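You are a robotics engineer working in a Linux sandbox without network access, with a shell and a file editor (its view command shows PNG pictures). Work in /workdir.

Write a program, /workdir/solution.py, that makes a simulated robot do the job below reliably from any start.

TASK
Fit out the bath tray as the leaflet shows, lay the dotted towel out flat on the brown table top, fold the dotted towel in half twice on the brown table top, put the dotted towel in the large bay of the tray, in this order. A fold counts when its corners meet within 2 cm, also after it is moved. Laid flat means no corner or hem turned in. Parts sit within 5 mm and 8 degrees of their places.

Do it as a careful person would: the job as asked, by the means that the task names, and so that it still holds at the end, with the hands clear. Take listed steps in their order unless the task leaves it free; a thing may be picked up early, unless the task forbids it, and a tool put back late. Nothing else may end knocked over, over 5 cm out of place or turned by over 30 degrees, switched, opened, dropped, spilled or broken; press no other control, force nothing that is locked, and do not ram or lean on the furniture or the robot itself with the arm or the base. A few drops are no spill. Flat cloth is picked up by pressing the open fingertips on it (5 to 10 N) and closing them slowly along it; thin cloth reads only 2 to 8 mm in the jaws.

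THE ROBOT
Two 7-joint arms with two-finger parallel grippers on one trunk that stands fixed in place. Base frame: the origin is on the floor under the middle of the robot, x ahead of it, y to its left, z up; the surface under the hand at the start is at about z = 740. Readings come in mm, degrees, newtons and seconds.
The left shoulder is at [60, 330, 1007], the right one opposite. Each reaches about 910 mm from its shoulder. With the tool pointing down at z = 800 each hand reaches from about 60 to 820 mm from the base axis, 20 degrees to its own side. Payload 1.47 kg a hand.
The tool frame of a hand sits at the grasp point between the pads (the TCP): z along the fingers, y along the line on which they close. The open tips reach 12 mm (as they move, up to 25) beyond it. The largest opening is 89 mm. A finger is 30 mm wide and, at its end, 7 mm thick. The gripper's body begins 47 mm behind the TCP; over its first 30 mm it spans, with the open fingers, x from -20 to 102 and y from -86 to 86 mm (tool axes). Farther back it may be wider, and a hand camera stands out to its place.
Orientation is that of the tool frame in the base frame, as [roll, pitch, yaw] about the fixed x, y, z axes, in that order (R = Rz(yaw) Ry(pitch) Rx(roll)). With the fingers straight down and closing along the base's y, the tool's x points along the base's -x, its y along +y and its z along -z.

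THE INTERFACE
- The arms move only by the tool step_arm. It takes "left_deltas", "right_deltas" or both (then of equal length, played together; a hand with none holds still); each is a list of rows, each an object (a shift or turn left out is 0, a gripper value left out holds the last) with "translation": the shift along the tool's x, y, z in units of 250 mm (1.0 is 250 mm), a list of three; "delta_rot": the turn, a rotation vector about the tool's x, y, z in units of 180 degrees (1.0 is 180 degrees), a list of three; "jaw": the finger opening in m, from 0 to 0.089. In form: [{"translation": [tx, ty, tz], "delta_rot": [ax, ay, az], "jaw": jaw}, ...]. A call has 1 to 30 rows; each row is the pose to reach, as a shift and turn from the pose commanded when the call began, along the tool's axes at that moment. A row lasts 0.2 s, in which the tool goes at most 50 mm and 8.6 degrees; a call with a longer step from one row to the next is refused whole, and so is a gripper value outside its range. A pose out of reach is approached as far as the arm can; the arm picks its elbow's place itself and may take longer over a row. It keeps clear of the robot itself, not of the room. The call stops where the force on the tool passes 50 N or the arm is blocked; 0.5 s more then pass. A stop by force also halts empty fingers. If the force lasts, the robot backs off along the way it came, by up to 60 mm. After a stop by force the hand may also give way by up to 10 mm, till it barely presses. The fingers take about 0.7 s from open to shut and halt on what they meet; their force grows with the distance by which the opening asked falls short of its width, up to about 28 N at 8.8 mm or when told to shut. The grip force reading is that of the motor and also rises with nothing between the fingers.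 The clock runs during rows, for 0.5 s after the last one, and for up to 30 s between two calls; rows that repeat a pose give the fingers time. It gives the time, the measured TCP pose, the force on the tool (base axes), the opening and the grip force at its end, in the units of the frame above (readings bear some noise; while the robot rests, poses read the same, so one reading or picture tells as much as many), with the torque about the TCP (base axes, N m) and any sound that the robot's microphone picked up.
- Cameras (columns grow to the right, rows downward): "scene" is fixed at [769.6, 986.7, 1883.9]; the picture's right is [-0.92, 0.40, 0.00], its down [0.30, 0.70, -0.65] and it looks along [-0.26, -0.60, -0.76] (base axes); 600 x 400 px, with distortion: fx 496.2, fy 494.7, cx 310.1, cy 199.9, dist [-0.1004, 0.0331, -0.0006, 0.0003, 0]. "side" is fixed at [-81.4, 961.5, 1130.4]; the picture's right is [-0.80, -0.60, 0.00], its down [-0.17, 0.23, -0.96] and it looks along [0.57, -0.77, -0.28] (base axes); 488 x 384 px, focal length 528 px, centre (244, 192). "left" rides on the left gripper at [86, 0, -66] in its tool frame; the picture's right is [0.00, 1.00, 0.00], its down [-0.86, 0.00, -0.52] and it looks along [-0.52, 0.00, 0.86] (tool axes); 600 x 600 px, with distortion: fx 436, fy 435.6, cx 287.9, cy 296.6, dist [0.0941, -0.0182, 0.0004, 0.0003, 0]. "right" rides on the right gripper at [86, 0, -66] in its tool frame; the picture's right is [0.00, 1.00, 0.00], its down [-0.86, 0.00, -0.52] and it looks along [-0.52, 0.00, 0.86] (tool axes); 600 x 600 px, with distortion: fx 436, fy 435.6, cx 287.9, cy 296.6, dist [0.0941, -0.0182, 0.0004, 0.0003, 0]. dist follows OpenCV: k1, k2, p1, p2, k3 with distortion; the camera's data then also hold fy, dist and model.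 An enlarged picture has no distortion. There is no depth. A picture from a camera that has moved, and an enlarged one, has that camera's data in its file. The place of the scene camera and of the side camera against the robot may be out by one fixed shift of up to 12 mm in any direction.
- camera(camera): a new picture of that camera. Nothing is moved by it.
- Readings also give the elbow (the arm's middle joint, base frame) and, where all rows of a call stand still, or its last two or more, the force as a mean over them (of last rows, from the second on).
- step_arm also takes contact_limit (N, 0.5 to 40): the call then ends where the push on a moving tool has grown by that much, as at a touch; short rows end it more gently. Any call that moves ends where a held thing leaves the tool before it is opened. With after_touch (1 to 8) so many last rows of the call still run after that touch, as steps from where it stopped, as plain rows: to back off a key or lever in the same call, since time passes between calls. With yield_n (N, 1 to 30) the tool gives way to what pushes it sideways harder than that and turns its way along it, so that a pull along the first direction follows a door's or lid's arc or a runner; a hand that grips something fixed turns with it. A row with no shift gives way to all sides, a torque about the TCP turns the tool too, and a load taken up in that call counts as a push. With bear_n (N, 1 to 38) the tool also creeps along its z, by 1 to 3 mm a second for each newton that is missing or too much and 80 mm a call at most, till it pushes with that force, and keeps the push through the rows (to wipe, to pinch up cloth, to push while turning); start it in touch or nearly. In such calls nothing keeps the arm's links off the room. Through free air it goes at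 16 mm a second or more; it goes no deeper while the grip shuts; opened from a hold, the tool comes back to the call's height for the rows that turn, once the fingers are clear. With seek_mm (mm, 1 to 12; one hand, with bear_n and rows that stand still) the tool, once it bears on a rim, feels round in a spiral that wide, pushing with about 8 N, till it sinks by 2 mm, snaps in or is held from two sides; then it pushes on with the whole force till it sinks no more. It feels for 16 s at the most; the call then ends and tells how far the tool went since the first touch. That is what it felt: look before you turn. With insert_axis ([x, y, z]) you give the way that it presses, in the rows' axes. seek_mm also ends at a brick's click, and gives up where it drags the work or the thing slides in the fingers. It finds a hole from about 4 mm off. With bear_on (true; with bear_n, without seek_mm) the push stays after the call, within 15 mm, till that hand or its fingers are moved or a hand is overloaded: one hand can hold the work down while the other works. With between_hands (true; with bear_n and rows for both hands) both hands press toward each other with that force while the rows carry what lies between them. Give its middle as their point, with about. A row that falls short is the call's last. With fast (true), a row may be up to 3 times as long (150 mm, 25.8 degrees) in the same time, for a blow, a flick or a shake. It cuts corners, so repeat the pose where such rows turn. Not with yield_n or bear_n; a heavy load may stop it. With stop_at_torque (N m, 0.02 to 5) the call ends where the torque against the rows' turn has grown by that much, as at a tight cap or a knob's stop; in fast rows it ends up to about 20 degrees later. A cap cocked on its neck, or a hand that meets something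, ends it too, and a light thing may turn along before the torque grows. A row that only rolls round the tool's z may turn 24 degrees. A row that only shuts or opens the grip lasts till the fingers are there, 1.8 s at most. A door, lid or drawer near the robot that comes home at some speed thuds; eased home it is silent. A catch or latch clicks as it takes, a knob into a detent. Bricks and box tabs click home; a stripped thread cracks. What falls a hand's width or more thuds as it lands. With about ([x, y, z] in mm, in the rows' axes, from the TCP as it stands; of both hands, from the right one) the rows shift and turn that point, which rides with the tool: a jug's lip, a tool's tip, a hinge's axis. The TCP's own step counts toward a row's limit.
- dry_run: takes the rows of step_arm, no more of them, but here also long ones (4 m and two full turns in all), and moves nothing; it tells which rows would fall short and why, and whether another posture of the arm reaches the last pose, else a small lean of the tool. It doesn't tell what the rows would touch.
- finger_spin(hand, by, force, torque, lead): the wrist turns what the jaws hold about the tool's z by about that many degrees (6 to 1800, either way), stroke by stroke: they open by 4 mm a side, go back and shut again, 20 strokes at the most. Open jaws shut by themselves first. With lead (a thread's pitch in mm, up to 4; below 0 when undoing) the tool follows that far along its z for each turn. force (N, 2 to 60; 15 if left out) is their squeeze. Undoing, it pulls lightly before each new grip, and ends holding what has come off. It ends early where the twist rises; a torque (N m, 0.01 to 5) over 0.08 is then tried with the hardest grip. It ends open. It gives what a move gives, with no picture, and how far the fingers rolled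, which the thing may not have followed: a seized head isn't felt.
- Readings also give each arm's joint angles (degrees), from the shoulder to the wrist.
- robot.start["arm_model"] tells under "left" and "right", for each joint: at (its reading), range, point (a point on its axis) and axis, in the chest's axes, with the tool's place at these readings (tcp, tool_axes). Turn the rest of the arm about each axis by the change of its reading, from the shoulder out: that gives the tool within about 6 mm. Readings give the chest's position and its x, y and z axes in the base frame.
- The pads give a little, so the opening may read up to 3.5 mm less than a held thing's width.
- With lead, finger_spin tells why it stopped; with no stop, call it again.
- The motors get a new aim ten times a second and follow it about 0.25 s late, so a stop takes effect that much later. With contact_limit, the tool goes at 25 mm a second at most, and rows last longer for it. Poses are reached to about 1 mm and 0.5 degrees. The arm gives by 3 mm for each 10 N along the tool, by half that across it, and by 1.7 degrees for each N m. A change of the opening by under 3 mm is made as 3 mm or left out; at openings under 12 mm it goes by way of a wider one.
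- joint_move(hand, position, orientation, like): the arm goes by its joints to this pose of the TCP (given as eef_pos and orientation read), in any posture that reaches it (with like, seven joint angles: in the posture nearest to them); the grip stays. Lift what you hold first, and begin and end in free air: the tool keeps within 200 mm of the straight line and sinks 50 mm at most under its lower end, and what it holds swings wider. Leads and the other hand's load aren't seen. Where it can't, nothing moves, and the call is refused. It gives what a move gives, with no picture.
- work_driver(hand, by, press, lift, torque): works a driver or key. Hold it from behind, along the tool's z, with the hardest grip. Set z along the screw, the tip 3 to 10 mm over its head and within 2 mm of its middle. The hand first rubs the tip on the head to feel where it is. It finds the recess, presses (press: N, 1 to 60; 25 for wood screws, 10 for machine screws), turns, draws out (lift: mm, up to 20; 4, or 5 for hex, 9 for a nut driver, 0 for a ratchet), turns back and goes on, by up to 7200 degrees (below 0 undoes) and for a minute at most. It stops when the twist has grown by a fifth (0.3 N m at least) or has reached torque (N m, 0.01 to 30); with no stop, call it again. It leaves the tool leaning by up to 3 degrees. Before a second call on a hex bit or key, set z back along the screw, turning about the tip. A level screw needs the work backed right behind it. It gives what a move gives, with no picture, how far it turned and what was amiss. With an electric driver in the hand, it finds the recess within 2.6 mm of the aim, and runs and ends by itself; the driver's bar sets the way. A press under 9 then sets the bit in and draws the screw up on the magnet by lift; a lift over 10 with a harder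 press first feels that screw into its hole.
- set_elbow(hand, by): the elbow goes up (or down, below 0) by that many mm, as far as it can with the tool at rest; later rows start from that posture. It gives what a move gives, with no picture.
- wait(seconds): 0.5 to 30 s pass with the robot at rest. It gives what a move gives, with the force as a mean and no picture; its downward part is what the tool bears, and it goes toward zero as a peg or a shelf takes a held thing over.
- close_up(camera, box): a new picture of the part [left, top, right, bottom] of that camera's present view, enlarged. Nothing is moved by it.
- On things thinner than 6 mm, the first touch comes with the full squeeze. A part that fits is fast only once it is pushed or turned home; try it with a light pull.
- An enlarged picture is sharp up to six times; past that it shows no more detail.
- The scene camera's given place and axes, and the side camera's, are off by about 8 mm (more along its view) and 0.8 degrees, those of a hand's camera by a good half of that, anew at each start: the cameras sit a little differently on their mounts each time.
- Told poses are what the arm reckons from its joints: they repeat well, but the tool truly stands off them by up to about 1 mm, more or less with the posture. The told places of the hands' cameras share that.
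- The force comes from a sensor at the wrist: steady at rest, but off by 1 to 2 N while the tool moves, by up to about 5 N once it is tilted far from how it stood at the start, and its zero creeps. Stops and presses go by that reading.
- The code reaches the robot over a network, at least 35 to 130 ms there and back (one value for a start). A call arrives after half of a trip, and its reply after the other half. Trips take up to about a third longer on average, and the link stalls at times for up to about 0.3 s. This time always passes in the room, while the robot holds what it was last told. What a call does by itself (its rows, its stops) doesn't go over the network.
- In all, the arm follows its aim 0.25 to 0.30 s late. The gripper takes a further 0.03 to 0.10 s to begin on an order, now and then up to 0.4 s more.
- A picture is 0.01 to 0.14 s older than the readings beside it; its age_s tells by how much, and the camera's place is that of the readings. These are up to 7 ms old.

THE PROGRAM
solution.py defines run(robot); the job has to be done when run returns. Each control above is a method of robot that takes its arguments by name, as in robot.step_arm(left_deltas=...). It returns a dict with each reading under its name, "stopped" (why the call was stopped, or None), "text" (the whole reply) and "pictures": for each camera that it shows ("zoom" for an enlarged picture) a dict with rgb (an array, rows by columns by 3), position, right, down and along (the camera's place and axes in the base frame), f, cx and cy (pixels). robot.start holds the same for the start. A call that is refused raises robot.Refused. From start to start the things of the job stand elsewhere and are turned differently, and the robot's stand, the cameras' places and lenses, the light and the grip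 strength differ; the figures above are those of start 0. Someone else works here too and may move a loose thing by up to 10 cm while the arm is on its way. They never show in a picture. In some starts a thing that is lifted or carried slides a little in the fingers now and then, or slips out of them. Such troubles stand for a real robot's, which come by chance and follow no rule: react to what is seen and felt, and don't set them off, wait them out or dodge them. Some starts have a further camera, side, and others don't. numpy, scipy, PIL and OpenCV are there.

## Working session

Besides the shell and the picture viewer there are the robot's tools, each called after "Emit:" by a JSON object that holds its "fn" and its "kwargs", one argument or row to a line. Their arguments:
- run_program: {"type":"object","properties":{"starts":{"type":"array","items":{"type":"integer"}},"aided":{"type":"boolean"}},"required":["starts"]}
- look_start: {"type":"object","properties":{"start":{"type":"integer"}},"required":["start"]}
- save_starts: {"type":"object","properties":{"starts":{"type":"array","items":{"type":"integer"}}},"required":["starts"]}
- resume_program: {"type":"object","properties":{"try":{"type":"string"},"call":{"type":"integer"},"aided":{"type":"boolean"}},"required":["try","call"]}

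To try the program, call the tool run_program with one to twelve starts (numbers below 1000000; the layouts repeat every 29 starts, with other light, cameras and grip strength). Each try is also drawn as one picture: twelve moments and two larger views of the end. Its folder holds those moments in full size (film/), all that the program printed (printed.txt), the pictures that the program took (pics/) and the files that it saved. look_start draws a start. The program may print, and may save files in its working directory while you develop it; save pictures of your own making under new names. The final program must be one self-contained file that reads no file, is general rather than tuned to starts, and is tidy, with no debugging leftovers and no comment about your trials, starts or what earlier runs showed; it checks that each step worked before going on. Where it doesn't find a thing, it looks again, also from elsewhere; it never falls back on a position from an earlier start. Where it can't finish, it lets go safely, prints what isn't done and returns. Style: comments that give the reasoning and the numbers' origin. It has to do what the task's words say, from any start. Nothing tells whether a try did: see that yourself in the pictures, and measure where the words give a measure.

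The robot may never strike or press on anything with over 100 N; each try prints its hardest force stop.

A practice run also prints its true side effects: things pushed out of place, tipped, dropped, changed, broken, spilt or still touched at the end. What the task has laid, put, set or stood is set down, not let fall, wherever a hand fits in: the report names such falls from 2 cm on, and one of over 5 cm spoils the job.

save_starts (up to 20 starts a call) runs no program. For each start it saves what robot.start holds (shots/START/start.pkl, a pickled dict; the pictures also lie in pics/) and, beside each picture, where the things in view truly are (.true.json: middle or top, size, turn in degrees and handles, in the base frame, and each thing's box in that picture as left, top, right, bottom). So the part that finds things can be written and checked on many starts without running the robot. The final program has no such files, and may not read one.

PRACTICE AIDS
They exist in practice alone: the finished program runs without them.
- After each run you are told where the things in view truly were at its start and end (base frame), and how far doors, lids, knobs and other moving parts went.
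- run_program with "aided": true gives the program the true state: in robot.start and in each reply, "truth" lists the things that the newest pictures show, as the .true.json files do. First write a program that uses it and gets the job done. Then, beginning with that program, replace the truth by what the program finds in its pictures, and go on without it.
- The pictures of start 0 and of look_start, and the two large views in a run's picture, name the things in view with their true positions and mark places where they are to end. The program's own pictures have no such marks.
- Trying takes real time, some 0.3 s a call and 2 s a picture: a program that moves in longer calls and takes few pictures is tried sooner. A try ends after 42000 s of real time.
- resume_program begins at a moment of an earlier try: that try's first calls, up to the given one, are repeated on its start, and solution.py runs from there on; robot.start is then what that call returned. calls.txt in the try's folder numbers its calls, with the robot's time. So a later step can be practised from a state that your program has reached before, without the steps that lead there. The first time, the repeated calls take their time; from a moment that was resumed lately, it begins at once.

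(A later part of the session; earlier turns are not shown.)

```bash
cd /workdir; cat src/g_cloth.py; cat exp/g1.py
```

```text
# ---------------------------------------------------------------------------------------------
# Reading the towel
#
# Its dots stand in 30 rows parallel to the short hems, 13.7 apart both ways, every other row set
# off by half. Places on the cloth are (along the long hem, along the short hem) from a corner.
# A fold cuts through dots and a hem never does, which tells a corner from a mere point.
# ---------------------------------------------------------------------------------------------

LONG, SHORT = 410.0, 320.0
HALF_PITCH = 6.83
GLARE = 1.5             # by how much the white cloth's outline seems to lie outside its hem


class CornerPattern:
    """The dots round a corner; the row along its short hem is a full one or an offset one."""

    def __init__(self, offset):
        steps = grid(range(-3, 10, 2), range(10))
        steps = steps[((steps[:, 0] // 2 + steps[:, 1] + offset) % 2 == 1) & (steps.sum(1) < 11)]
        dots = HALF_PITCH * steps[np.argsort(steps.max(1) + steps.sum(1) / 2)]
        self.dots = dots[dots.min(1) > 0]
        self.left_out = dots[(dots[:, 0] > 0) & (dots[:, 1] == 0)][:2]  # the hem would cut them
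        self.beyond = dots[(dots[:, 0] < 0) & (dots[:, 1] > 0)][:5]

    def carry(self, found, places):
        """Where places on the cloth lie, going by the nearest of the dots found so far."""
        known = np.c_[self.dots[:found.shape[1]], np.ones(found.shape[1])]
        shares = []
        for place in places:
            weights = np.exp(-norm(known[:, :2] - place) / 9)
            shares.append([*place, 1] @ np.linalg.pinv(known * weights[:, None]) * weights)
        return np.array(shares) @ found

    def hems(self, found):
        """What a millimetre along either hem comes to on the table."""
        known = self.dots[:found.shape[1]]
        return np.linalg.pinv(known - known.mean(0)) @ found


class Tip:
    """A place to take the towel by. A true corner has `hems`: its long and its short one's way."""

    def __init__(self, place, inward, hems=None, score=1.0, free=1.0):
        self.place, self.inward, self.hems = place, unit(inward), hems
        self.score = score      # how surely it is a corner
        self.free = free        # the share of bare table round it
        self.missing = 0.0      # by how much the cloth falls short of it
        self.is_sideways = abs(self.inward[1]) > 0.9

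    def bite(self, depth):
        return self.place + depth * self.inward

    def moved(self, shift):
        return Tip(self.place + shift, self.inward)


class Cloth:
    """The towel as one view shows it."""

    def __init__(self, view, centre, radius, z=TABLE + 3, covers=()):
        self.plan = plan = Plan(view, centre[:2] - radius, centre[:2] + radius, z, 0.6, covers)
        dots = dots_of(plan).astype(np.uint8)
        self.dots = plan.low + cv2.connectedComponentsWithStats(dots)[3][1:] * plan.step
        near = plan.seen & (cv2.distanceTransform(1 - dots, cv2.DIST_L2, 3) * plan.step < 13)
        red, blue = np.moveaxis(plan.tones[..., :2] + plan.tones[..., 2:], -1, 0)
        brightest = cv2.dilate(blur(blue, 1), disc(6 / plan.step))
        # The tray's floor can be as bright as the cloth, but is as warm in colour as the table;
        # white comes out about 0.4 cooler, and the dots more still.
        cool = near * blur(blue - red, 1)
        self.white = (cool > 0.18) & (blue > np.maximum(brightest - 0.5, 0.3))
        self.mask = self.white | (cool > 0.45)
        solid = cv2.morphologyEx(self.mask.astype(np.uint8), cv2.MORPH_CLOSE, disc(3))
        contours, _ = cv2.findContours(cv2.morphologyEx(solid, cv2.MORPH_OPEN, disc(3)),
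                                       cv2.RETR_EXTERNAL, cv2.CHAIN_APPROX_NONE)
        contour = max(contours, key=cv2.contourArea, default=np.zeros((1, 1, 2), np.int32))
        self.area = cv2.contourArea(contour) * plan.step ** 2
        self.outline = plan.low + contour[:, 0] * plan.step
        inner_sight = cv2.erode(plan.seen.astype(np.uint8), disc(5), borderValue=0)
        self.cut = self.share(inner_sight, self.outline[None])[0] < 0.5

    def share(self, mask, points):
        return sample(mask.astype(np.float32), (points - self.plan.low) / self.plan.step)

    def match(self, pattern):
        """Try every three neighbouring dots as the first three of a corner.

        The pattern has to go on from them inward, and to end at both hems with a white margin.
        """
        tree = cKDTree(self.dots)
        near = tree.query(self.dots, 7)[1]
        found = np.vstack([self.dots[near[:, [0, *pair]]]
                           for pair in itertools.permutations(range(1, 7), 2)])
        fit, weights = 0, 1 / pattern.dots[3:].sum(1)
        for place, weight in zip(pattern.dots[3:], weights / weights.sum()):
            guess = pattern.carry(found, [place])
            miss, index = tree.query(guess)
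            found = np.hstack([found, np.where(miss[..., None] < 4.5, self.dots[index], guess)])
            fit = fit + weight * np.clip(1.4 - miss[:, 0] / 4, 0, 1)

        def beside_hems(mask, inset, line):
            return np.minimum(*[self.share(mask, pattern.carry(found, places)).mean(1)
                                for places in (grid([inset], line), grid(line, [inset]))])

        margin = beside_hems(self.white, 2.0, np.arange(3, 46, 2))
        free = beside_hems(self.plan.seen & ~self.mask, -5, np.arange(0, 30, 2))
        left_out = self.share(self.white, pattern.carry(found, pattern.left_out + [0, 2])).mean(1)
        goes_on = (tree.query(pattern.carry(found, pattern.beyond))[0] < 3).mean(1)
        hems = pattern.hems(found[:, :7])
        most, least = np.linalg.svd(hems, compute_uv=False).T
        regular = np.clip(2 * least - 0.6, 0, 1) * np.clip(4.6 - 3 * most, 0, 1)
        scores = fit * regular * margin * (0.5 + 0.5 * left_out) * np.minimum(1.2 - goes_on, 1)
        places = pattern.carry(found, [(0, 0)])[:, 0]
        return [Tip(places[k], hems[k].sum(0), unit(hems[k]), scores[k], free[k])
                for k in np.flatnonzero(scores > 0.62)]

    def corners(self):
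        """The true corners that lie open, on the table or on other cloth; the surest first."""
        corners = []
        if len(self.dots) > 12:
            matches = self.match(CornerPattern(0)) + self.match(CornerPattern(1))
            for corner in sorted(matches, key=lambda corner: -corner.score - corner.free):
                if all(norm(corner.place - other.place) > 20 for other in corners):
                    corners.append(corner)
        return corners

    def tips(self):
        """Corners that can be taken alone, then the outline's other sharp points."""
        tips = [corner for corner in self.corners() if corner.free > 0.8]
        arms = unit([np.roll(self.outline, way * 42, 0) - self.outline for way in (1, -1)])
        inward = unit(arms.sum(0))
        convex = self.share(self.mask, (self.outline + 8 * inward)[None])[0] > 0.5
        whole = ~(self.cut | np.roll(self.cut, 20) | np.roll(self.cut, -20))
        sharpness = np.where(convex & whole, (arms[0] * arms[1]).sum(1), -1)
        for k in np.argsort(-sharpness)[:np.sum(sharpness > -0.75)]:
            if all(norm(self.outline[k] - other.place) > 30 for other in tips):
                tips.append(Tip(self.outline[k], inward[k], score=0.2 + 0.2 * sharpness[k]))
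        return tips

    def box(self):
        """The least rectangle round it: its near right, near left, far right, far left corner."""
        points = cv2.boxPoints(cv2.minAreaRect(self.outline.astype(np.float32))).astype(float)
        return points[(points @ grid((-1, 1), (-1, 1)).T).argmax(0)]

    def frame(self):
        """The same four as the hems give them, whatever has become of the corners themselves.

        Each is where the two sides' lines cross, fitted over 90 mm beside what is missing.
        """
        box, frame = self.box(), []
        for k, corner in enumerate(box):
            axes = unit(box[[k ^ 1, k ^ 2]] - corner)
            local, fits = (self.outline - corner) @ axes.T, []
            start = np.clip(1.5 * norm(local).min() + 8, 30, 90)
            for along, across in (local.T, local.T[::-1]):
                side = (abs(along - start - 45) < 45) & (across < 0.5 * along + 10)
                enough = side.sum() > 30
                fits.append(np.polyfit(along[side], across[side], 1) if enough else (0, 30))
            (slope_a, offset_a), (slope_b, offset_b) = fits
            crossing = np.linalg.solve([[-slope_a, 1], [1, -slope_b]], [offset_a, offset_b])
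            frame.append(Tip(corner + (crossing + GLARE) @ axes, axes.sum(0)))
            frame[k].missing = norm(self.outline - frame[k].place).min()
        return frame

    def stray(self, corner):
        """How far the outline's corner is from where it was; nothing if it is out of sight.

        Its very tip may stand up and so seem displaced, so the hems next to it have the last word.
        """
        axes = toward(angle_of(corner.inward) + np.array([-45, 45]))
        local = (self.outline[~self.cut] - corner.place) @ axes.T
        local = local[norm(local) < 100]
        point = min(local, key=sum, default=np.full(2, 99))
        if norm(point) > 58:
            return np.zeros(2)
        beside = local - point
        sides = (abs(beside[:, ::-1] - 26) < 14) & (abs(beside) < 10)
        return (point + [np.median(across[side]) if side.sum() > 12 else 0
                         for across, side in zip(beside.T, sides.T)]) @ axes

    def onto_side(self, tip, nearest):
        """The tip, moved along y onto the side hem if that shows for 60 mm from x = nearest on."""
        points = self.outline[~self.cut]
        beside = (abs(points - [nearest + 30, tip.place[1]]) < (30, 40)).all(1)
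        ahead, aside = (points[beside] - tip.place).T
        if len(ahead) < 40 or np.ptp(ahead) < 25:
            return tip
        slope = np.clip(np.polyfit(ahead, aside, 1)[0], -0.15, 0.15)
        return tip.moved([0, np.median(aside - slope * ahead) + GLARE * np.sign(tip.inward[1])])

    def is_at(self, place):
        points = place + grid((-8, 0, 8), (-8, 0, 8))
        return self.share(self.mask | ~self.plan.seen, points[None]).mean() > 0.3

    def top_corner(self, corner):
        """Where the top layer's own corner lies by this one of the frame; unseen, well inside."""
        places = [each.place for each in self.corners()] + [corner.bite(25)]
        return min(places, key=lambda place: norm(place - corner.place))


def sides(frame):
    """The lengths of a frame's right, left, near and far side."""
    places = np.array([corner.place for corner in frame])
    return norm(places[[0, 1, 0, 2]] - places[[2, 3, 1, 3]])


def misfit(frame, depth, width):
    """By how much its worst side is off that depth (along x) and width."""
    return abs(sides(frame) - np.repeat((depth, width), 2)).max()


# ---- hooks for plan G
def _corners(): return np.array(true('dotted towel')['own_corners']).astype(int)
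def _who(): return [f.name for f in _tb.extract_stack()]
def _peek(self, tag, hand=None):
    self.cell.look(hand or 'right'); print('PEEK', tag, _corners(), {h: fingertips(self.cell.pose(h)).round().astype(int) for h in self.holds})
    if PICS: pk(self.cell, f'{_D["n"]}{tag}')
_carry = Folder.carry
def carry(self, ways, step=30):
    long = len(list(ways.values())[0]) > 3 and {'fold', 'fold_again', 'stow'} & set(_who())
    if long: _peek(self, 'held')
    if long and PICS > 1 and 'stow' not in _who():
        for k in range(len(ways['right'])):
            _carry(self, {h: w[k:k + 1] for h, w in ways.items()}, step); _peek(self, 'way')
        return
    _carry(self, ways, step)
    if step == 20: _peek(self, 'laid')
Folder.carry = carry
_withdraw = Folder.withdraw
def withdraw(self, outwards):
    _withdraw(self, outwards); _peek(self, 'let')
Folder.withdraw = withdraw
_stray = Cloth.stray
def stray(self, corner):
    s = _stray(self, corner); print('  stray', s, 'mate', corner.place + s, _corners()); return s
Cloth.stray = stray
_side = Cloth.onto_side
def onto_side(self, tip, nearest):
    s = _side(self, tip, nearest); print('  side', s.place, s.place - tip.place, _corners()); return s
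Cloth.onto_side = onto_side
_overview = Folder.overview
def overview(self, height=520, *a):
    cloth = _overview(self, height, *a)
    if height < 500: print('  tops', [c for c in cloth.corners() if c.score > 0.7])
    return cloth
Folder.overview = overview
Folder.probe = lambda self, tag: _peek(self, tag)
PICS = 0
```

```bash
cd /workdir; cat tools/stag.py | head -40; python3 tools/stag.py '05[5-8]_*' | cut -c1-200
```

```text
#!/usr/bin/env python3
"""stag.py glob...  corner stack in packet coordinates (u: spine->hem, v: crease->hem), bottom first"""
import sys,re,glob,numpy as np
np.set_printoptions(linewidth=200)
for g in sys.argv[1:]:
  for d in sorted(glob.glob('/workdir/runs/'+g)):
    step=None; order=None; out=[]; lines=open(d+'/log.txt').read().split('\n'); w=''
    for i,l in enumerate(lines):
        m=re.match(r'\[(\d+) .*?\] > (stow|inspect|fold_again|fold|unfold|spread|smooth)\b',l)
        if m: step=m[2]
        if step=='stow' and '> take ' in l+' ' and l.rstrip().endswith('take'):
            w=re.search(r' w([\d.]+)',lines[i-1]); w=w[1] if w else ''
        if '] TOP ' in l and step in('stow','inspect'):
            m=re.search(r'area \S+ (\[\[.*?\]\]) open.*frame (\[\[.*?\]\]) sides',l)
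            if not m: continue
            c=np.array(eval(m[1]),float); fr=np.array(eval(m[2]),float)
            if np.linalg.norm(c[:,None]-c,axis=-1).max()>70: out.append(f'   {step} mess w{w}'); order=None; continue
            k=np.linalg.norm(fr-c[:,:2].mean(0),axis=1).argmin(); e=[fr[k]-fr[k^1],fr[k]-fr[k^2]]; e.sort(key=lambda v:-np.linalg.norm(v)); e=np.array([v/np.linalg.norm(v) for v in e])
            if order is None:
                order=np.argsort(c[:,2],kind='stable')
            cc=c[order]; rel=np.c_[(cc[:,:2]-cc[0,:2])@e.T,cc[:,2]-cc[:,2].min()]
            out.append(f"   {l.split(' ')[0][1:]:>4} {step:7s} "+' '.join(f'c{o}({a:3.0f},{b:3.0f},^{z:2.0f})' for o,(a,b,z) in zip(order,rel))+f' gap {np.linalg.norm(c[:,None]-c,axis=-1).max():.0f}'+(f' w{w}' if step=='inspect' else ''))
            if step=='inspect': order=None
    if out: print(d.split('/')[-1]); print('\n'.join(out))
055_start322
   stow mess w
   stow mess w
   stow mess w
    395 inspect c0(  0,  0,^ 0) c1( 10, -9,^ 5) c2( 12, -5,^14) c3(-28, -9,^19) gap 41 w3.3
055_start323
    349 stow    c2(  0,  0,^ 0) c0( 15,-17,^ 3) c3( -2, -0,^ 5) c1(  8,-16,^19) gap 27
    358 stow    c2(  0,  0,^ 0) c0( 16,-14,^ 4) c3( -3,  1,^ 5) c1(  7,-13,^17) gap 25
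    377 inspect c2(  0,  0,^ 0) c0( 14,  0,^ 4) c3( -1, -0,^ 3) c1(  5, -4,^20) gap 21 w4.9
055_start324
    324 stow    c0(  0,  0,^ 0) c1(  4,  3,^ 1) c2(  3,  7,^ 2) c3( -8, 13,^10) gap 19
    333 stow    c0(  0,  0,^ 0) c1(  3,  4,^ 1) c2(  2,  7,^ 2) c3( -7, 13,^11) gap 19
    352 inspect c0(  0,  0,^ 0) c1( 10, -6,^ 0) c2( 10, -3,^ 1) c3(  3, -4,^11) gap 13 w5.3
055_start325
   stow mess w
   stow mess w
   stow mess w
   inspect mess w3.6
055_start326
   stow mess w
   stow mess w
    358 inspect c0(  0,  0,^ 0) c1(  9, -3,^ 0) c2( 13,  1,^ 1) c3(  2, -9,^ 6) gap 16 w7.5
055_start327
    389 stow    c3(  0,  0,^ 0) c2(  2, -0,^ 2) c0(  5,-13,^10) c1(  5, -6,^10) gap 17
    399 stow    c3(  0,  0,^ 0) c2(  2, -1,^ 2) c0(  4,-13,^10) c1(  5, -5,^10) gap 17
    418 inspect c3(  0,  0,^ 0) c2(  1,  3,^ 1) c0( -1, -1,^10) c1(  3,  0,^10) gap 10 w4.4
055_start330
    367 stow    c2(  0,  0,^ 0) c3(  4,  2,^ 1) c0( 18,  9,^ 7) c1(-49,  1,^11) gap 67
    376 stow    c2(  0,  0,^ 0) c3(  4,  1,^ 0) c0( 17,  9,^ 6) c1(-48, -1,^12) gap 65
   inspect mess w7.9
    642 stow    c1(  0,  0,^ 0) c3( -3,  8,^ 1) c0( -1,  3,^ 2) c2( -6, 15,^ 3) gap 17
    651 stow    c1(  0,  0,^ 0) c3( -4,  7,^ 0) c0( -1,  3,^ 2) c2( -6, 14,^ 2) gap 16
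    672 stow    c1(  0,  0,^ 0) c3( -4,  7,^ 0) c0( -1,  2,^ 1) c2( -8, 14,^ 2) gap 16
    691 inspect c1(  0,  0,^ 0) c3(  1,  3,^ 2) c0(  3, -1,^ 2) c2( -0,  8,^ 7) gap 11 w4.3
055_start334
    335 stow    c0(  0,  0,^ 0) c2( -4,-11,^ 0) c1(  0,  3,^ 1) c3( -1,-28,^ 1) gap 31
    345 stow    c0(  0,  0,^ 0) c2( -5,-11,^ 0) c1( -1,  3,^ 1) c3( -2,-28,^ 0) gap 31
    364 inspect c0(  0,  0,^ 2) c2( -9,  8,^ 0) c1( -1,  2,^ 4) c3(  0,-18,^ 0) gap 28 w3.9
055_start335
    402 stow    c1(  0,  0,^ 0) c3(  8,  2,^ 1) c0(  4, -2,^ 2) c2( 27,-10,^ 7) gap 33
    413 stow    c1(  0,  0,^ 0) c3(  8,  3,^ 1) c0(  4, -2,^ 2) c2( 26, -9,^ 6) gap 31
   inspect mess w3.2
    640 stow    c2(  0,  0,^ 0) c0(-18, 17,^ 1) c1(-14, 18,^ 3) c3(-13,  7,^10) gap 27
    652 stow    c2(  0,  0,^ 0) c0(-17, 12,^ 1) c1(-13, 15,^ 4) c3(-11,  4,^ 9) gap 23
    673 inspect c2(  0,  0,^ 0) c0(-18,  7,^ 1) c1(-13, 12,^ 3) c3(-12,  6,^12) gap 20 w5.2Traceback (most recent call last):
  File "/workdir/tools/stag.py", line 7, in <module>
    step=None; order=None; out=[]; lines=open(d+'/log.txt').read().split('\n'); w=''
                                         ~~~~^^^^^^^^^^^^^^
FileNotFoundError: [Errno 2] No such file or directory: '/workdir/runs/056_start328/log.txt'
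```

```bash
cd /workdir; python3 tools/stag.py '057_*' '058_*' | cut -c1-200
```

```text
057_start353
    327 stow    c0(  0,  0,^ 0) c1(  1,  3,^ 2) c2(  5, -5,^ 2) c3( -6,  3,^ 8) gap 15
    338 stow    c0(  0,  0,^ 0) c1(  2,  3,^ 2) c2(  7, -2,^ 3) c3( -6,  5,^ 7) gap 15
    358 inspect c0(  0,  0,^ 0) c1(  8, -6,^ 0) c2( 12, -8,^ 1) c3(  1, -7,^11) gap 15 w5.2
057_start357
    405 stow    c2(  0,  0,^ 0) c3( -4, -2,^ 4) c1(  3, -5,^19) c0( 14, -6,^20) gap 25
   stow mess w
057_start369
    310 stow    c2(  0,  0,^ 0) c3(  2,  4,^ 0) c0(  1, 11,^ 8) c1( -7,  7,^17) gap 20
    321 stow    c2(  0,  0,^ 0) c3(  1,  4,^ 0) c0(  1, 11,^ 8) c1( -7,  6,^18) gap 20
    341 inspect c2(  0,  0,^ 0) c3(  9, -6,^ 0) c0( 10, -1,^ 6) c1(  2, -7,^17) gap 18 w5.2
057_start370
    341 stow    c0(  0,  0,^ 0) c1( -3,  7,^ 2) c2(  3,  1,^ 2) c3( -9,  8,^ 6) gap 14
    351 stow    c0(  0,  0,^ 0) c1( -3,  7,^ 1) c2(  3,  1,^ 2) c3( -9,  7,^ 6) gap 14
    371 inspect c0(  0,  0,^ 0) c1(  7, -6,^ 1) c2( 12, -9,^ 2) c3(  1, -9,^12) gap 16 w5.6
057_start375
    327 stow    c2(  0,  0,^ 0) c3( -5, -2,^ 2) c1( -6,  2,^11) c0(  5, -6,^13) gap 15
    337 stow    c2(  0,  0,^ 0) c3( -5, -2,^ 2) c1( -6,  2,^11) c0(  5, -6,^14) gap 16
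    357 inspect c2(  0,  0,^ 0) c3(  1,-14,^ 0) c1( -1,-10,^14) c0(  7, -9,^14) gap 18 w4.8
057_start377
    337 stow    c2(  0,  0,^ 0) c3(  2,  4,^ 0) c0(  8,  4,^ 4) c1(  1,  4,^15) gap 16
    347 stow    c2(  0,  0,^ 0) c3(  2,  4,^ 0) c0(  8,  4,^ 4) c1(  1,  4,^14) gap 15
    367 inspect c2(  0,  0,^ 0) c3(  9, -5,^ 0) c0( 16, -9,^ 9) c1(  6, -8,^14) gap 20 w4.1
057_start384
    372 stow    c2(  0,  0,^ 0) c3(  3, -4,^ 0) c0(  8,  3,^ 7) c1( -4,  6,^ 7) gap 14
    382 stow    c2(  0,  0,^ 0) c3(  3, -3,^ 0) c0(  7,  4,^ 4) c1( -5,  7,^ 5) gap 14
    402 inspect c2(  0,  0,^ 0) c3(  7, -8,^ 0) c0(  8, -2,^ 5) c1(  1, -1,^ 6) gap 11 w4.6
057_start391
    349 stow    c2(  0,  0,^ 0) c3( -5, -2,^ 4) c0( -1, -3,^14) c1(-11, 10,^18) gap 24
    358 stow    c2(  0,  0,^ 0) c3( -5, -3,^ 2) c0(  1, -4,^10) c1(-11,  8,^14) gap 20
    378 inspect c2(  0,  0,^ 0) c3(  2,-11,^ 0) c0(  4, -2,^12) c1( -6, -0,^14) gap 20 w4.8
058_start407
    333 stow    c0(  0,  0,^ 0) c1(  0,  4,^ 1) c2(  3, -1,^ 5) c3(-10, 10,^ 5) gap 17
    339 stow    c0(  0,  0,^ 0) c1(  0,  4,^ 1) c2(  2, -5,^ 6) c3(-11, 12,^ 9) gap 22
    349 stow    c0(  0,  0,^ 0) c1(  1,  4,^ 1) c2(  3,  0,^ 4) c3(-11, 16,^ 6) gap 22
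    373 stow    c0(  0,  0,^ 0) c1(  0,  4,^ 1) c2(  2,  1,^ 4) c3(-16, 16,^ 7) gap 24
    383 stow    c0(  0,  0,^ 0) c1(  0,  3,^ 1) c2(  1,  2,^ 4) c3(-17, 16,^ 6) gap 25
    403 inspect c0(  0,  0,^ 0) c1(  1, 10,^ 0) c2( -3, 21,^ 0) c3(-19, 29,^10) gap 38 w4.8
058_start409
    377 stow    c0(  0,  0,^ 0) c1(  4, -0,^ 2) c2(  0,  5,^ 2) c3( -4,-13,^15) gap 22
    383 stow    c0(  0,  0,^ 0) c1(  4, -0,^ 2) c2(  0,  6,^ 2) c3( -5,-17,^15) gap 27
058_start418
    349 stow    c0(  0,  0,^ 0) c2(  2, 14,^ 0) c1(  2,  8,^ 1) c3( -8, 14,^17) gap 24
    355 stow    c0(  0,  0,^ 0) c2(  2, 14,^ 0) c1(  2,  8,^ 1) c3( -7, 15,^13) gap 21
    364 stow    c0(  0,  0,^ 0) c2(  3, 14,^ 0) c1(  2,  8,^ 1) c3( -6, 15,^13) gap 21
    384 inspect c0(  0,  0,^ 0) c2(  8, -3,^ 1) c1(  9, -4,^ 0) c3(  2, -7,^14) gap 16 w4.8
    391 inspect c0(  0,  0,^ 0) c1(  9, -4,^ 0) c2(  9, -2,^ 1) c3(  2, -7,^14) gap 16 w4.8
058_start419
    379 stow    c2(  0,  0,^ 0) c3( -4,-15,^11) c0( -5,  9,^13) c1( -8,  9,^15) gap 24
    385 stow    c2(  0,  0,^ 0) c3(  0,-13,^ 2) c0( -5, 16,^ 0) c1( -7, 18,^ 2) gap 32
    395 stow    c2(  0,  0,^ 0) c3( -1,-14,^ 2) c0( -5, 15,^ 0) c1( -8, 16,^ 2) gap 31
    415 inspect c2(  0,  0,^ 0) c3(  6,-20,^ 1) c0(  1,  7,^ 2) c1( -1,  6,^ 5) gap 28 w4.0
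    422 inspect c2(  0,  0,^ 0) c0(  1,  6,^ 1) c3(  5,-20,^ 1) c1( -1,  4,^ 3) gap 26 w4.0
058_start423
    318 stow    c2(  0,  0,^ 0) c3(  2,  1,^ 8) c0(  6, -5,^ 9) c1( -8,  5,^11) gap 17
    324 stow    c2(  0,  0,^ 0) c3(  3,  3,^ 2) c0(  5, -1,^ 9) c1(-11, 10,^ 9) gap 20
    333 stow    c2(  0,  0,^ 0) c3(  3,  2,^ 3) c0(  6, -1,^ 9) c1(-12, 10,^ 9) gap 21
    353 inspect c2(  0,  0,^ 0) c3(  9, -8,^ 0) c0( 12, -4,^ 6) c1( -3, -2,^ 9) gap 17 w4.8
    360 inspect c3(  0,  0,^ 0) c2( -9,  8,^ 1) c0(  2,  4,^ 6) c1(-13,  6,^10) gap 17 w4.8
058_start424
    450 stow    c2(  0,  0,^ 0) c3( -1,  2,^ 4) c1( -3,  5,^ 9) c0(  6, -1,^14) gap 15
    457 stow    c2(  0,  0,^ 0) c3( -1,  2,^ 1) c1( -3,  5,^ 5) c0(  7, -1,^ 8) gap 12
    466 stow    c2(  0,  0,^ 0) c3(  0,  2,^ 1) c1( -3,  5,^ 6) c0(  7, -1,^ 8) gap 12
    486 inspect c2(  0,  0,^ 0) c3(  4, -9,^ 1) c1(  3, -6,^ 5) c0( 13,-10,^ 8) gap 19 w3.9
    493 inspect c2(  0,  0,^ 0) c3(  3, -9,^ 0) c1(  3, -6,^ 5) c0( 13,-10,^ 7) gap 19 w3.9
058_start425
    366 stow    c3(  0,  0,^ 0) c2(  6,  3,^ 3) c0(  0,  3,^10) c1(  6,  1,^12) gap 13
    372 stow    c3(  0,  0,^ 0) c2(  6,  3,^ 2) c0(  0,  6,^ 9) c1(  7,  1,^11) gap 13
058_start426
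    350 stow    c2(  0,  0,^ 0) c0(  1,  8,^ 1) c3(  1,  2,^ 1) c1( -5,  8,^19) gap 21
    356 stow    c2(  0,  0,^ 0) c0( 10,  8,^ 1) c3(  2,  2,^ 1) c1( 56, 21,^ 5) gap 57
058_start430
    345 stow    c2(  0,  0,^ 0) c3(  4, -1,^ 8) c0( -3,  5,^13) c1( -3,  7,^22) gap 23
    351 stow    c2(  0,  0,^ 0) c3(  4,  0,^ 0) c0(  8,  6,^ 0) c1( -2, 11,^ 8) gap 15
    360 stow    c2(  0,  0,^ 0) c3(  5,  0,^ 0) c0(  9,  6,^ 0) c1( -1, 10,^ 8) gap 14
    380 inspect c2(  0,  0,^ 0) c3(  9, -7,^ 0) c0( 15,  1,^ 2) c1(  4,  5,^ 9) gap 17 w3.6
    387 inspect c2(  0,  0,^ 0) c3(  9, -7,^ 0) c0( 15,  1,^ 2) c1(  4,  5,^ 8) gap 16 w3.6
058_start432
    331 stow    c0(  0,  0,^ 0) c2( -4, 13,^ 0) c1(  3,  2,^ 1) c3( -4, 17,^ 7) gap 19
    337 stow    c0(  0,  0,^ 0) c2( -4, 14,^ 1) c1(  3,  2,^ 1) c3( -5, 16,^ 6) gap 18
    347 stow    c0(  0,  0,^ 0) c2( -4, 14,^ 1) c1(  3,  2,^ 1) c3( -4, 16,^ 6) gap 18
    367 inspect c0(  0,  0,^ 0) c2(  5,  0,^ 2) c1(  8, -7,^ 0) c3(  3,  0,^ 7) gap 11 w4.8
    374 inspect c0(  0,  0,^ 0) c1(  8, -7,^ 0) c2(  5,  0,^ 2) c3(  3,  0,^ 7) gap 11 w4.8
058_start434
    347 stow    c2(  0,  0,^ 0) c1( -6,  2,^ 8) c3( -1,  1,^10) c0(  3, -1,^13) gap 13
    353 stow    c2(  0,  0,^ 0) c1( -9,  7,^ 7) c3( -1,  1,^10) c0(  5, -4,^12) gap 18
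    362 stow    c2(  0,  0,^ 0) c1( -8,  5,^ 6) c3(  0,  0,^ 9) c0(  4, -4,^13) gap 17
    382 inspect c2(  0,  0,^ 0) c1(  1, -6,^ 9) c3(  5, -7,^10) c0(  9,-10,^12) gap 18 w4.8
    389 inspect c2(  0,  0,^ 0) c1(  1, -6,^ 8) c3(  6, -7,^ 8) c0( 10, -9,^10) gap 17 w4.8
```

```bash
cd /workdir; python3 tools/nl.py '057_*' '058_*' | cut -c1-220; python3 tools/f1b.py '058_*' | cut -c1-220
```

```text
057:353 NRc2:z 3 m1 NLc1:z 0 m0 FRc3:z 7 m7 FLc0:z 0 m2 held 34 28 R ( -3, -4,  3) L ( -2,  2,  1) 
057:357 NRc0:z 0 m0 NLc3:z 7 m9 FRc1:z 3 m5 FLc2:z 2 m2 held 34 10 R ( -9, -1,  1) L ( 11, -9, 14) (  5, -3,  8)
057:358 NRc0:z 0 m0 NLc3:z 6 m2 FRc1:z13 m3 FLc2:z 5 m6 held 17 17 R (  5, 26,  4) L (  2, -5, 12) (  2, -5, 12)
057:364 NRc3:z 2 m0 NLc0:z 0 m1 FRc2:z23 m1 FLc1:z 6 m2 held 16 26 R ( 20, 17, -1) L (  4,  2, 13) (  4,  2, 13)
057:364 NRc3:z 0 m0 NLc0:z-4 m2 FRc2:z15 m1 FLc1:z 7 m1 held 15 29 R ( 13,  6,  2) L (  0,  3,  1) 
057:369 NRc0:z 0 m0 NLc3:z 3 m4 FRc1:z16 m5 FLc2:z 2 m4 held 14 26 R ( -2,  4,  1) L ( -2,  1,  1) 
057:370 NRc2:z 3 m1 NLc1:z 0 m1 FRc3:z 6 m7 FLc0:z 0 m5 held 33 27 R ( -4, -3,  3) L ( -7, -4,  3) 
057:375 NRc0:z 0 m1 NLc3:z10 m1 FRc1:z 0 m7 FLc2:z 4 m6 held 34 11 R ( -5, -3,  3) L (  7, -8, 12) (  3, -5,  5)
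057:377 NRc0:z 0 m1 NLc3:z 0 m4 FRc1:z 5 m6 FLc2:z 9 m3 held 34 27 R ( -6, -3,  3) L ( -1,  5,  0) 
057:380 NRc0:z 0 m1 NLc3:z 6 m6 FRc1:z10 m7 FLc2:z 5 m3 held 30 22 R ( -3, -1,  6) L ( -1, -5,  7) 
057:384 NRc0:z 0 m1 NLc3:z 0 m1 FRc1:z 0 m3 FLc2:z 2 m1 held 35 22 R ( -2, -2,  3) L (  4,  3,  0) 
057:391 NRc0:z 0 m0 NLc3:z 7 m5 FRc1:z 6 m5 FLc2:z 4 m5 held 33  8 R ( -5, -2,  8) L (  7,-10, 13) (  3, -5,  4)
058:407 NRc2:z 1 m0 NLc1:z 0 m1 FRc3:z 8 m6 FLc0:z 4 m4 held 32 25 R ( -1, -5,  3) L ( -4,  1,  4) 
058:409 NRc2:z 6 m1 NLc1:z 0 m0 FRc3:z12 m6 FLc0:z 3 m2 held 35 30 R (-15,  7, 13) L (  0,  6,  1) 
058:409 NRc3:z 6 m4 NLc0:z 0 m3 FRc2:z 0 m1 FLc1:z 9 m1 held 24 26 R ( -1, 25,  0) L ( -2,  1,  1) ( -2,  1,  1)
058:418 NRc2:z 7 m1 NLc1:z 0 m4 FRc3:z10 m2 FLc0:z 3 m6 held 32 35 R ( -7,  3,  4) L ( -5,  5,  2) 
058:419 NRc0:z 3 m2 NLc3:z 8 m4 FRc1:z 3 m4 FLc2:z 3 m2 held 36 10 R ( -4,  3,  2) L ( 14, -4, 13) ( 15, -4, 11)
058:423 NRc0:z 0 m1 NLc3:z13 m4 FRc1:z 4 m7 FLc2:z 0 m4 held 35 24 R ( -4, -5,  2) L ( -1,  3, 10) 
058:424 NRc0:z 0 m1 NLc3:z 8 m5 FRc1:z12 m3 FLc2:z 5 m1 held 30  8 R ( -2,  3, -2) L ( 32, -6, 12) ( 29, -2,  2)
058:424 NRc0:z 0 m3 NLc3:z20 m7 FRc1:z11 m4 FLc2:z 6 m3 held 32 20 R ( -1,  2,  0) L (  2,  0,  9) 
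058:425 NRc1:z 0 m4 NLc2:z 6 m1 FRc0:z 1 m5 FLc3:z 5 m4 held 29 36 R ( -5,  3,  0) L ( -4,  9,  8) 
058:426 NRc0:z 7 m1 NLc3:z13 m4 FRc1:z10 m6 FLc2:z 0 m7 held 33 14 R ( -3,  0, 12) L (  2, -3, 15) 
058:426 NRc1:z 7 m8 NLc2:z-10 m6 FRc0:z 0 m3 FLc3:z 5 m1 held 27 28 R (  1,  6,  2) L ( -1,  2,  4) 
058:430 NRc0:z 5 m1 NLc3:z 7 m6 FRc1:z 1 m6 FLc2:z 0 m5 held 33 25 R (  0,  1,  4) L (  2,  6,  8) 
058:432 NRc2:z 6 m1 NLc1:z 0 m3 FRc3:z 0 m2 FLc0:z 3 m2 held 33 24 R ( -1,  4,  3) L ( -1,  4,  1) 
058:434 NRc0:z 0 m2 NLc3:z15 m2 FRc1:z 7 m4 FLc2:z 0 m2 held 35 12 R ( -4,  4,  0) L (  9, -7, 12) (  2, -1, 14)
058:407 R c3 z 8 st( 16,  3) true-seen(  4,  9,  9) strip( -1, -5,  3) low( -3, -1) | L c0 z 4 st( 22,  9) true-seen(  4, -1,  0) strip( -4,  1,  4) low(  0,  0)
058:409 R c3 z12 st( 24, 21) true-seen(  5, -2,  0) strip(-15,  7, 13) low(  1, -6) | L c0 z 3 st( 30, 12) true-seen(  1, -3,  0) strip(  0,  6,  1) low( -1,  1)
058:409 R c2 z 0 st( 34, -5) true-seen(  0,  1,  2) strip( -1, 26, 13) low(  0,  0) | L c1 z 9 st( 28,  1) true-seen(  0, -2,  0) strip( -2,  1,  1) low( -1,  0)
058:418 R c3 z10 st( 18,  6) true-seen(  4,  5,  4) strip( -7,  3,  4) low(  0,  0) | L c0 z 3 st( 30, 13) true-seen(  4, -2,  0) strip( -5,  5,  2) low(  0,  1)
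058:419 R c1 z 3 st( 21,-10) true-seen(  4,  0,  6) strip( -4,  3,  2) low( -1,  0) | L c2 z 3 st(  5, -4) true-seen( -1, -6,  0) strip( 14, -4, 13) low( -1, -1)
058:423 R c1 z 4 st( 22,  3) true-seen(  6,  9,  8) strip( -4, -5,  2) low( -3, -2) | L c2 z 0 st( 30,  7) true-seen(  3, -4,  2) strip( -1,  3, 10) low(  0,  0)
058:424 R c1 z12 st(-13,  9) true-seen(  5,  6, 11) strip( -2,  3, -2) low( -3,  0) | L c2 z 5 st( 41, 13) true-seen(-38, -0,  0) strip( 32, -6, 12) low(  2,  0)
058:424 R c1 z11 st( 27, -1) true-seen(  5,  8, 13) strip( -1,  2,  0) low(-36, -3) | L c2 z 6 st( 19,  6) true-seen( -1, -5,  0) strip(  2,  0,  9) low(  7,  2)
058:425 R c0 z 1 st( 13, 12) true-seen(  0,  6,  0) strip( -5,  3,  0) low(  1, -1) | L c3 z 5 st( 26, 15) true-seen(  3, -7,  0) strip( -4,  9,  8) low( -7,  2)
058:426 R c1 z10 st( 16, -1) true-seen(  4,  6,  0) strip( -3,  0, 12) low( -1, -2) | L c2 z 0 st( 17,  2) true-seen(  3, -3,  0) strip(  2, -3, 15) low( -1,  0)
058:426 R c0 z 0 st( 10,  7) true-seen(  1,  1,  0) strip(  1,  6,  2) low(  1,  0) | L c3 z 5 st( 18, 10) true-seen(  4, -2,  0) strip( -1,  2,  4) low( -7,  0)
058:430 R c1 z 1 st( 15, 11) true-seen(  4,  5,  7) strip(  0,  1,  4) low(-13,  0) | L c2 z 0 st( 28, 12) true-seen( -0, -6,  0) strip(  2,  6,  8) low(  0,  0)
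058:432 R c3 z 0 st( 22, -5) true-seen( -0,  1,  0) strip( -1,  4,  3) low( -2, -1) | L c0 z 3 st( 21,  1) true-seen(  2, -2,  0) strip( -1,  4,  1) low(  1, -1)
058:434 R c1 z 7 st( 22,  3) true-seen(  5,  8,  9) strip( -4,  4,  0) low( -6, -3) | L c2 z 0 st( 27,  8) true-seen( -0, -2,  0) strip(  9, -7, 12) low( -2,  0)
```

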